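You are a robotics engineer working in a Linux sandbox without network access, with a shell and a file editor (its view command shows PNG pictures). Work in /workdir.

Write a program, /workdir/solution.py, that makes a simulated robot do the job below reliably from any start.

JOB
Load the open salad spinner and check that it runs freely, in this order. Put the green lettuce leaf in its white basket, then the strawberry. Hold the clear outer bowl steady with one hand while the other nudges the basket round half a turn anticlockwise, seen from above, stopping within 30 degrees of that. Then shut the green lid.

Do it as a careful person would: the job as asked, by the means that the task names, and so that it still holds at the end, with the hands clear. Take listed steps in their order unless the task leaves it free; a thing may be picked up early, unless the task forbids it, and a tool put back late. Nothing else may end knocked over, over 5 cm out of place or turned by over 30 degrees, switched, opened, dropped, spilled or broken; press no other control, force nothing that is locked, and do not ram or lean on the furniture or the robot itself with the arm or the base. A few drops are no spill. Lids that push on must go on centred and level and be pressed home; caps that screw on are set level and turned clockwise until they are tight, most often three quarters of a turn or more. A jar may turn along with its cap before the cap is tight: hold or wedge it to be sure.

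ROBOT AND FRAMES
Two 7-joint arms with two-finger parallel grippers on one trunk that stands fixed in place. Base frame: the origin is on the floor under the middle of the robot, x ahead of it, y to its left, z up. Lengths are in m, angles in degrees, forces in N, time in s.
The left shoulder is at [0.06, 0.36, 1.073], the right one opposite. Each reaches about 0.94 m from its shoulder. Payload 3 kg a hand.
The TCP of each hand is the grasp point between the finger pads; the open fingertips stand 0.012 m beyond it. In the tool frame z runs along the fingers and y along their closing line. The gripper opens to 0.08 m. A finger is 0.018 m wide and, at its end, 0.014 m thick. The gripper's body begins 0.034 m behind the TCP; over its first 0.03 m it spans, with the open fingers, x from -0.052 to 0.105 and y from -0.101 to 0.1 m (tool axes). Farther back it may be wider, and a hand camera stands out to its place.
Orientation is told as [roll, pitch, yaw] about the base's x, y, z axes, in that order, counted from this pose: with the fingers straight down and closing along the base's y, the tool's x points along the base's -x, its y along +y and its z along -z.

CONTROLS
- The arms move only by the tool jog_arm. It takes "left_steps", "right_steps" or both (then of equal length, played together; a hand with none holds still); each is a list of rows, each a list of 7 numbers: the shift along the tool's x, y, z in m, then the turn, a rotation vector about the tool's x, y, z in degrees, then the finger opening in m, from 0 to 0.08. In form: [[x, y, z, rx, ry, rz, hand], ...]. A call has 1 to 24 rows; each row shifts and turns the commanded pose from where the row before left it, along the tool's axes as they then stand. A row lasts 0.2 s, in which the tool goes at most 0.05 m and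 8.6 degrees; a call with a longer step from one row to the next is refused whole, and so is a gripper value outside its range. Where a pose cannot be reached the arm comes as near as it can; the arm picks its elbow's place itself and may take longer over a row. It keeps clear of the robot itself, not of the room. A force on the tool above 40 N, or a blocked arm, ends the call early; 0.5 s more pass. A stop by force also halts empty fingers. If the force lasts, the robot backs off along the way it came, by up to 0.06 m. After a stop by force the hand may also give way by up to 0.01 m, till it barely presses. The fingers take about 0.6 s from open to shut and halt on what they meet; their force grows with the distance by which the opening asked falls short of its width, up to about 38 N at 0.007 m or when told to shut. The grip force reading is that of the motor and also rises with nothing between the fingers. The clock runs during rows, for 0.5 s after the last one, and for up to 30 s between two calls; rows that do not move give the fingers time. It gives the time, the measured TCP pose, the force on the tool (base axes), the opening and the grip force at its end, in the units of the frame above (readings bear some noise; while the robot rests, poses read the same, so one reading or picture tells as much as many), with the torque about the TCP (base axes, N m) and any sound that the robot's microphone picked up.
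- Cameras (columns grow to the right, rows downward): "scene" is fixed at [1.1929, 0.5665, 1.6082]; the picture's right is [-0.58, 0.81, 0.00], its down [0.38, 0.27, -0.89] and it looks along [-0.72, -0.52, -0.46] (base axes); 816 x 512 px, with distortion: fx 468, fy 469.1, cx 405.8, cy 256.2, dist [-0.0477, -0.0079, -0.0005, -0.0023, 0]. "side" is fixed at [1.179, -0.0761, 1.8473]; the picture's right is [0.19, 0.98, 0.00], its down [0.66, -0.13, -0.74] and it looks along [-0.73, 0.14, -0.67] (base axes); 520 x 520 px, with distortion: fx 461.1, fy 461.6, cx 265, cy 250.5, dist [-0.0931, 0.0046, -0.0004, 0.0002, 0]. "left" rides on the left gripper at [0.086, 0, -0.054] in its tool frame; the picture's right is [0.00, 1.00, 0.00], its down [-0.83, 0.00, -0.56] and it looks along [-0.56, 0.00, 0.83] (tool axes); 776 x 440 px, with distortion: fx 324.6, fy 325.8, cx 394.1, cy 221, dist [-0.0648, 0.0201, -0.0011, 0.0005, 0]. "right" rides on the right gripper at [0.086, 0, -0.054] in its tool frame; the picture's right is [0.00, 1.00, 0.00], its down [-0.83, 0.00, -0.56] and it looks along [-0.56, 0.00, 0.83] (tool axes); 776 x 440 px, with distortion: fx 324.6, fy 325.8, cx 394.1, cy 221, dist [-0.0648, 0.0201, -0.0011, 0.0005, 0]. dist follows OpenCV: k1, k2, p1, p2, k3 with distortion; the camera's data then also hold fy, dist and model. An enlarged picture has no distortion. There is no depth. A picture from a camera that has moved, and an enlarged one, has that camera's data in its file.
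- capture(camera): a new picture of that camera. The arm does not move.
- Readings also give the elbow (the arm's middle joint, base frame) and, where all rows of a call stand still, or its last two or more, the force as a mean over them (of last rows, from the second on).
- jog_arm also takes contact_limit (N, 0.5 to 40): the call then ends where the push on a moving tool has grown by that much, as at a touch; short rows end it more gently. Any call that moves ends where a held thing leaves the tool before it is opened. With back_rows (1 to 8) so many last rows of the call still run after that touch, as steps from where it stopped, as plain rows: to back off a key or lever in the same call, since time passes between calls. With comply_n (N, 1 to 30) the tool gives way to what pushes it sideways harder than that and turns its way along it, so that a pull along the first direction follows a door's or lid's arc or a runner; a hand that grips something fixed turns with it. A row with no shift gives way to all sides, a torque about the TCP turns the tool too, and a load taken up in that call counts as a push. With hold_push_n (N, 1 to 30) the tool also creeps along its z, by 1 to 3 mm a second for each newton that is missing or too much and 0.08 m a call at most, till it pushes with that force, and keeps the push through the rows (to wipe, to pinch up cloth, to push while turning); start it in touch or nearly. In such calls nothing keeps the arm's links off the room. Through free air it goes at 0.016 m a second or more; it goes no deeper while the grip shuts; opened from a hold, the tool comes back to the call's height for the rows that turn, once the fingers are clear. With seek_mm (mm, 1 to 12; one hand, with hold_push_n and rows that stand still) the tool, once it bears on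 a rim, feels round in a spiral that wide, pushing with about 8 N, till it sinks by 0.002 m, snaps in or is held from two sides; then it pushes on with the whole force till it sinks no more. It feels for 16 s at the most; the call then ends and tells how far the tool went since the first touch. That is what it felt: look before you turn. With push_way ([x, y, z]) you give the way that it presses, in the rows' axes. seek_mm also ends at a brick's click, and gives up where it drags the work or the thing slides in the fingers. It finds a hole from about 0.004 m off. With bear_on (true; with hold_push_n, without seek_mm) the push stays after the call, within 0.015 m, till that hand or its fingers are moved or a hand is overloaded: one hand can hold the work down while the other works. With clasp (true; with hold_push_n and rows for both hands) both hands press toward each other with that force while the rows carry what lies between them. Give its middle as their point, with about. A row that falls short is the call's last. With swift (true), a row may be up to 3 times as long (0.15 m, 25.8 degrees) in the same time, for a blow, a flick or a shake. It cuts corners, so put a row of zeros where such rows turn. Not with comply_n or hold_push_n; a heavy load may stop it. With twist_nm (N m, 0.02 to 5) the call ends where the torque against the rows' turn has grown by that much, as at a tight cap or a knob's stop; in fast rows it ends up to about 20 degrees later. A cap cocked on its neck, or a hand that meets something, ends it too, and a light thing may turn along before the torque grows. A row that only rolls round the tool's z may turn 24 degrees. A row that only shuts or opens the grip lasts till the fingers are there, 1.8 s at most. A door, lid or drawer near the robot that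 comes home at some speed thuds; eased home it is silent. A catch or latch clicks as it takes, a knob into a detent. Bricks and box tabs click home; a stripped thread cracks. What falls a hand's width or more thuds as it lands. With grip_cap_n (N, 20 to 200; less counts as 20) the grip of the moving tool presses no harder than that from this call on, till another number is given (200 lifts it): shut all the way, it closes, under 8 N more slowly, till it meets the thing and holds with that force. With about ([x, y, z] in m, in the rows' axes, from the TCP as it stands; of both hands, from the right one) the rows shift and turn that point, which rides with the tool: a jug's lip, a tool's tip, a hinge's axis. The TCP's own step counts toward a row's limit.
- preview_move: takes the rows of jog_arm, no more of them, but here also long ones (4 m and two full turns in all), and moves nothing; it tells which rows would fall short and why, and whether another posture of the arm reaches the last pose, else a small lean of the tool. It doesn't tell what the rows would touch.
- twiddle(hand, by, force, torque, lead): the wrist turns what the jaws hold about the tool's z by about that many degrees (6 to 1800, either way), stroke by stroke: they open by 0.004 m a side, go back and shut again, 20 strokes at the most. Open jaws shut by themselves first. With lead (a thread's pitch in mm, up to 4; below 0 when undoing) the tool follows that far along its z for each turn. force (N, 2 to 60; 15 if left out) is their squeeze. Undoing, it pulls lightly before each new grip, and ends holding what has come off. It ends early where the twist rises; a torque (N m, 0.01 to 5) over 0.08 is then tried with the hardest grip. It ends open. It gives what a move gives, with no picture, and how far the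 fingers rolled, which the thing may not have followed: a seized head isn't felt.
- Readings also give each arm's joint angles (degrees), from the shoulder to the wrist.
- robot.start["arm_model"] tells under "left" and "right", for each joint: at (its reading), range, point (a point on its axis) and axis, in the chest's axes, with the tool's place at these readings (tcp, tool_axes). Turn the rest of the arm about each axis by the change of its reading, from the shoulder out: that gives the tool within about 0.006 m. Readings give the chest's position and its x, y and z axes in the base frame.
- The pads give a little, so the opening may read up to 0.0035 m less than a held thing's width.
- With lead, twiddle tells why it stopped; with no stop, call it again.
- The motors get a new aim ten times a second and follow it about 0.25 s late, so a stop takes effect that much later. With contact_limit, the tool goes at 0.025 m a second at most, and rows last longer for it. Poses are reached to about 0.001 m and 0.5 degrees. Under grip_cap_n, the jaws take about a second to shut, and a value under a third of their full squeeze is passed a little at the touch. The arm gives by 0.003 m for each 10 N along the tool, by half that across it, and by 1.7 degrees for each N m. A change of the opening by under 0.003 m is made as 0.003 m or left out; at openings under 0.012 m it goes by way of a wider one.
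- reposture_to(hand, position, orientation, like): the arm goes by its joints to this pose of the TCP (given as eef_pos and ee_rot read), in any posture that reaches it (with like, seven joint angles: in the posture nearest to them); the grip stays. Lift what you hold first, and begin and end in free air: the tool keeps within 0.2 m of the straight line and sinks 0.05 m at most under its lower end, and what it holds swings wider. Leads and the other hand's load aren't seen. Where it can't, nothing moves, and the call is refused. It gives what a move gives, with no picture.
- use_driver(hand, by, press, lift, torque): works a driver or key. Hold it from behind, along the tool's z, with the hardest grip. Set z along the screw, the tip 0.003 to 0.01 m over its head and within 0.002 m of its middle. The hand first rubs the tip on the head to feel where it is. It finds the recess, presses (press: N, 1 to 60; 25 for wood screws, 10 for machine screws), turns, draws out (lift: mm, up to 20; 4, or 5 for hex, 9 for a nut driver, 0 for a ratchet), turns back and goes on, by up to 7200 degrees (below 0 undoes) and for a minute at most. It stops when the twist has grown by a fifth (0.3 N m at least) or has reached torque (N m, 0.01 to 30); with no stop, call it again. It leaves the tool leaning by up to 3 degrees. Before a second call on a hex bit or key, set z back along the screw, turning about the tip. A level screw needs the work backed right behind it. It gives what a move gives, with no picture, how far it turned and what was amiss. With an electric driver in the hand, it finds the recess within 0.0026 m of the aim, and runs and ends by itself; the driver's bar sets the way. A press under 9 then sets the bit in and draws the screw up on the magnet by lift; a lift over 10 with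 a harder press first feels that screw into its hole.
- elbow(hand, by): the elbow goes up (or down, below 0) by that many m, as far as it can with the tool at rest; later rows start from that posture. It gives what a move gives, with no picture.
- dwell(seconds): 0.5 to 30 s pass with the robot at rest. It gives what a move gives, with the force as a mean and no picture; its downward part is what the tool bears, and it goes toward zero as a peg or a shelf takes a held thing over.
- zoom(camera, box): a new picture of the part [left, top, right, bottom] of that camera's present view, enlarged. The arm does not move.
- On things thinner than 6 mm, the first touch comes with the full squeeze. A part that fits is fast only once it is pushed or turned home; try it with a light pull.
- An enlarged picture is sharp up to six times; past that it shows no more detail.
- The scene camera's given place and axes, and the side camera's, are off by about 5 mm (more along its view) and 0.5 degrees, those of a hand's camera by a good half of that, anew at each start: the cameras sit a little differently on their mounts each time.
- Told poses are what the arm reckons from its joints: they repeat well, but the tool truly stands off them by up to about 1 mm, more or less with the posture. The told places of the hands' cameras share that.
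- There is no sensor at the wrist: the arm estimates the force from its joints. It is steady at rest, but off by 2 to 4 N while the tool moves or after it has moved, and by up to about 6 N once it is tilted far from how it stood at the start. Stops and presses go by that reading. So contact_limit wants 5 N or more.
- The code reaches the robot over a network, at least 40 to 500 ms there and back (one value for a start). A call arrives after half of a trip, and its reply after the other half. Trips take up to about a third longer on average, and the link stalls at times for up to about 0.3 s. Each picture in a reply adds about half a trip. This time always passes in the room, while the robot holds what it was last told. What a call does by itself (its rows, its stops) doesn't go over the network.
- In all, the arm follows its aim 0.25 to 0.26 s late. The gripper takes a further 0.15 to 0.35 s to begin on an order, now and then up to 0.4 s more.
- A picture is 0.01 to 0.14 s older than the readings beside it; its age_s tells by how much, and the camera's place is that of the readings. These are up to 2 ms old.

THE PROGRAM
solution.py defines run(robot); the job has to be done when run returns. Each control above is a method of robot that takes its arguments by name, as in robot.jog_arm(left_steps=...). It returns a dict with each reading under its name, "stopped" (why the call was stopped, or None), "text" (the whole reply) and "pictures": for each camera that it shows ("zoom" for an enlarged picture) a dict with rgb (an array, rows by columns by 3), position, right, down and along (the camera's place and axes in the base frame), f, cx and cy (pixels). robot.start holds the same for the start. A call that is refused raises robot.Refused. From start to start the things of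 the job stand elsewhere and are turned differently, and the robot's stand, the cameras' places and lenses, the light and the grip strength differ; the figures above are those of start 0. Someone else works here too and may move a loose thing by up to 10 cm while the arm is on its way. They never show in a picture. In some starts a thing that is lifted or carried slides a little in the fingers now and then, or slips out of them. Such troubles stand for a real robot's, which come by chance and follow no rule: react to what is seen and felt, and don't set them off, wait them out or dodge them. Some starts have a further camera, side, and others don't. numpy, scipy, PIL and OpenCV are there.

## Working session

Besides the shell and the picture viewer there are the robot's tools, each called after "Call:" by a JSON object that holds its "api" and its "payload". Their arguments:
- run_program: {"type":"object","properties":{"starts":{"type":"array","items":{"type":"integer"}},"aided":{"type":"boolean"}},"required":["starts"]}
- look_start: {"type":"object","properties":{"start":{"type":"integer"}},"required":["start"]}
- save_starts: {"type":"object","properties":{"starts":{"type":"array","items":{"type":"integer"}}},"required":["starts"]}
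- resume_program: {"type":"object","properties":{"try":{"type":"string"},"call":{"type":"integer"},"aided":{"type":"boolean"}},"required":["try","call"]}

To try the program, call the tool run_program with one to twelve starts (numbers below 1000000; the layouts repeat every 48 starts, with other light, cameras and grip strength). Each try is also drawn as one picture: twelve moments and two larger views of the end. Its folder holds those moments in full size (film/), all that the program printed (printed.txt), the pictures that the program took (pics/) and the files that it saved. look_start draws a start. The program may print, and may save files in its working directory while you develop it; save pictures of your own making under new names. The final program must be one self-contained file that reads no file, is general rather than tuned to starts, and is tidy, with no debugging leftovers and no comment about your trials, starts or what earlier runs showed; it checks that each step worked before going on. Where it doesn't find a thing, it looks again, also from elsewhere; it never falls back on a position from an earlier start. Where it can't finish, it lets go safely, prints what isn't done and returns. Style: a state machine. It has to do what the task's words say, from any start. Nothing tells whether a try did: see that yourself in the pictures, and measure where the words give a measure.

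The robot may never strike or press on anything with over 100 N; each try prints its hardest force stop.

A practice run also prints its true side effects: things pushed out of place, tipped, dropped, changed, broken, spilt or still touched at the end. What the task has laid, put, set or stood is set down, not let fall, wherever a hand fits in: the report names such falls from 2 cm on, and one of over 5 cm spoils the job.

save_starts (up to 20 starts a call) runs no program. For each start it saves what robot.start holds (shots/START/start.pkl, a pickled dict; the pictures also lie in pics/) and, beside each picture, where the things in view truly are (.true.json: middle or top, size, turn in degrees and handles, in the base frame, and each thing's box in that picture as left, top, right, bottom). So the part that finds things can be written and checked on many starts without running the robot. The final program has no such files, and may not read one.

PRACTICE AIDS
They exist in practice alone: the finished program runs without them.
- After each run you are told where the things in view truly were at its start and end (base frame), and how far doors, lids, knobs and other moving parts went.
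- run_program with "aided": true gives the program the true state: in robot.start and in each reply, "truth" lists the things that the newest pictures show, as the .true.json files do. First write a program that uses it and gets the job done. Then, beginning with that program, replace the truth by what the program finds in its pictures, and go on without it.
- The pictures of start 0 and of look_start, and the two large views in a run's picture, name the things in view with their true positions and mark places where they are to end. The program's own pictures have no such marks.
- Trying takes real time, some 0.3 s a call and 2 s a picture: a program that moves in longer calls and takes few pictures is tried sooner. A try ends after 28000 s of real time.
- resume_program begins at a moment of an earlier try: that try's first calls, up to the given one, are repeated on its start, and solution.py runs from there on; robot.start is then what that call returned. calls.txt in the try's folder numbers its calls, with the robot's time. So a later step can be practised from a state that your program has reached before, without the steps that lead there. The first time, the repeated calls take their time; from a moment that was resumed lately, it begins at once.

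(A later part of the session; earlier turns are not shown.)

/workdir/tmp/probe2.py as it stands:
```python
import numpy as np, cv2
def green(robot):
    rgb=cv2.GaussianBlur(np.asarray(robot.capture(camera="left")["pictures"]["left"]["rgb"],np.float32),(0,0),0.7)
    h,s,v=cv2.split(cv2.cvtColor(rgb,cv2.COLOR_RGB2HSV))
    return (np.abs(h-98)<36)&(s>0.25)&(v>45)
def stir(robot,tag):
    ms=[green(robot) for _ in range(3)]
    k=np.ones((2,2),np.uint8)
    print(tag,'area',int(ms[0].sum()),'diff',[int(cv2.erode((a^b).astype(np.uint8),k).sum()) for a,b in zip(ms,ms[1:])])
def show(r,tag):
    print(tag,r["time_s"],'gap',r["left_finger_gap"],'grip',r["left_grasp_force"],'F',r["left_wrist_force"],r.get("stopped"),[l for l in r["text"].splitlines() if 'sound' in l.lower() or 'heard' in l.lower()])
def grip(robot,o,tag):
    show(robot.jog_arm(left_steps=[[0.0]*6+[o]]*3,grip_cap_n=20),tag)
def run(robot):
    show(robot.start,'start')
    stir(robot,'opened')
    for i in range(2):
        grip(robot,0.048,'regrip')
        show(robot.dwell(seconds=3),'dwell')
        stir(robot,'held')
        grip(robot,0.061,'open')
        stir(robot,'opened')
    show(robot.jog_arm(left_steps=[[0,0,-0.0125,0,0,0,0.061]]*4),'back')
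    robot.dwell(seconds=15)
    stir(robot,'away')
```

```bash
cd /workdir && sed -e "s/^    stir(robot,'opened')\$//" tmp/probe2.py > solution.py && tail -14 solution.py
```

```text
def grip(robot,o,tag):
    show(robot.jog_arm(left_steps=[[0.0]*6+[o]]*3,grip_cap_n=20),tag)
def run(robot):
    show(robot.start,'start')

    for i in range(2):
        grip(robot,0.048,'regrip')
        show(robot.dwell(seconds=3),'dwell')
        stir(robot,'held')
        grip(robot,0.061,'open')
        stir(robot,'opened')
    show(robot.jog_arm(left_steps=[[0,0,-0.0125,0,0,0,0.061]]*4),'back')
    robot.dwell(seconds=15)
    stir(robot,'away')
```

Call:
{"api": "resume_program", "payload": {"try": "104_start1184", "call": 155}}

```text
start 1184: the program ran to its end; ended at 362 s after 23 calls; force stops 0; side effects: spinner was pushed out of place; picture: runs/106_start1184/film.png
truly, at the start (base frame, m): lettuce leaf middle [0.581, -0.339, 0.904], turned -121.0 degrees; salad spinner basket top [0.675, -0.052, 0.916], turned -75.0 degrees; strawberry middle [0.748, 0.249, 0.914], turned -82.0 degrees; salad spinner middle [0.682, -0.05, 0.964], turned -75.0 degrees; salad spinner basket middle [0.675, -0.052, 0.947], turned to -0.0 degrees (shut 0.0, open 360.0); salad spinner lid middle [0.842, -0.007, 1.158], turned to 105.0 degrees (shut 0.0, open 105.0)
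truly, at the end (base frame, m): lettuce leaf middle [0.754, -0.286, 0.923], turned 166.0 degrees; salad spinner basket top [0.743, -0.274, 0.918], turned -101.0 degrees; strawberry middle [0.769, -0.334, 0.93], turned 14.0 degrees; salad spinner middle [0.742, -0.267, 0.966], turned 3.0 degrees; salad spinner basket middle [0.742, -0.274, 0.949], turned to 255.8 degrees (shut 0.0, open 360.0); salad spinner lid middle [0.741, -0.276, 1.03], turned to 0.0 degrees (shut 0.0, open 105.0); salad spinner crank middle [0.75, -0.315, 1.079], turned to 169.7 degrees (shut 0.0, open 360.0); plain brew bottle middle [0.919, -0.193, 1.014], turned -80.0 degrees
truly, parts that move: salad spinner basket turns from 0 (shut) to 360 (open) degrees: -0 at the start, -0 to -0 on the way, -0 at the end; salad spinner lid turns from 0 (shut) to 105 (open) degrees: 105 at the start, 0 to 105 on the way, 0 at the end; salad spinner basket turns from 0 (shut) to 360 (open) degrees: 228.7 at the start, 228.7 to 235.4 on the way, 230.5 at the end; salad spinner crank turns from 0 (shut) to 360 (open) degrees: 76.5 at the start, 0.9 to 184.1 on the way, 169.7 at the end; salad spinner basket turns from 0 (shut) to 360 (open) degrees: 223.7 at the start, 223.7 to 223.7 on the way, 223.7 at the end; salad spinner basket turns from 0 (shut) to 360 (open) degrees: 223.6 at the start, 223.6 to 223.6 on the way, 223.6 at the end; salad spinner basket turns from 0 (shut) to 360 (open) degrees: 223.1 at the start, 223.1 to 223.1 on the way, 223.1 at the end; salad spinner basket turns from 0 (shut) to 360 (open) degrees: 224.1 at the start, 224.1 to 224.1 on the way, 224.1 at the end
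start 323.8 gap 0.0617 grip 0.1 F [-1.5, -4.1, 1.3] None []
regrip 326.3 gap 0.0469 grip 0.1 F [-1.4, -4.2, 1.3] None []
dwell 330.0 gap 0.0469 grip 0.1 F [-1.4, -4.2, 1.2] None []
held area 48652 diff [3898, 3384]
open 332.9 gap 0.0607 grip 0.0 F [-1.4, -4.2, 1.2] None []
opened area 43347 diff [9327, 1542]
regrip 335.7 gap 0.0492 grip 0.3 F [-1.3, -4.1, 1.3] None []
dwell 339.5 gap 0.0492 grip 0.0 F [-1.3, -4.0, 1.2] None []
held area 29834 diff [2432, 1828]
open 342.1 gap 0.0614 grip 0.0 F [-1.4, -4.0, 1.2] None []
opened area 43463 diff [2410, 2748]
back 344.7 gap 0.0614 grip 0.1 F [-1.6, -3.3, 2.4] None []
away area 24827 diff [3874, 10206]
```

```bash
cd /workdir && cp tmp/final_101.py solution.py
```

```text
(no output)
```

```bash
cd /workdir && cmp solution.py runs/104_start1199/solution.py && cmp solution.py runs/101_start1171/solution.py && python -m py_compile solution.py && echo "solution.py is the tested file"; grep -l "slipped out" runs/10[1-4]_start*/printed.txt; grep -L "The job is done" runs/10[1-4]_start*/printed.txt
```

```text
solution.py is the tested file
runs/102_start1162/printed.txt
runs/103_start1170/printed.txt
runs/104_start1185/printed.txt
runs/104_start1188/printed.txt
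runs/104_start1196/printed.txt
runs/104_start1184/printed.txt
```

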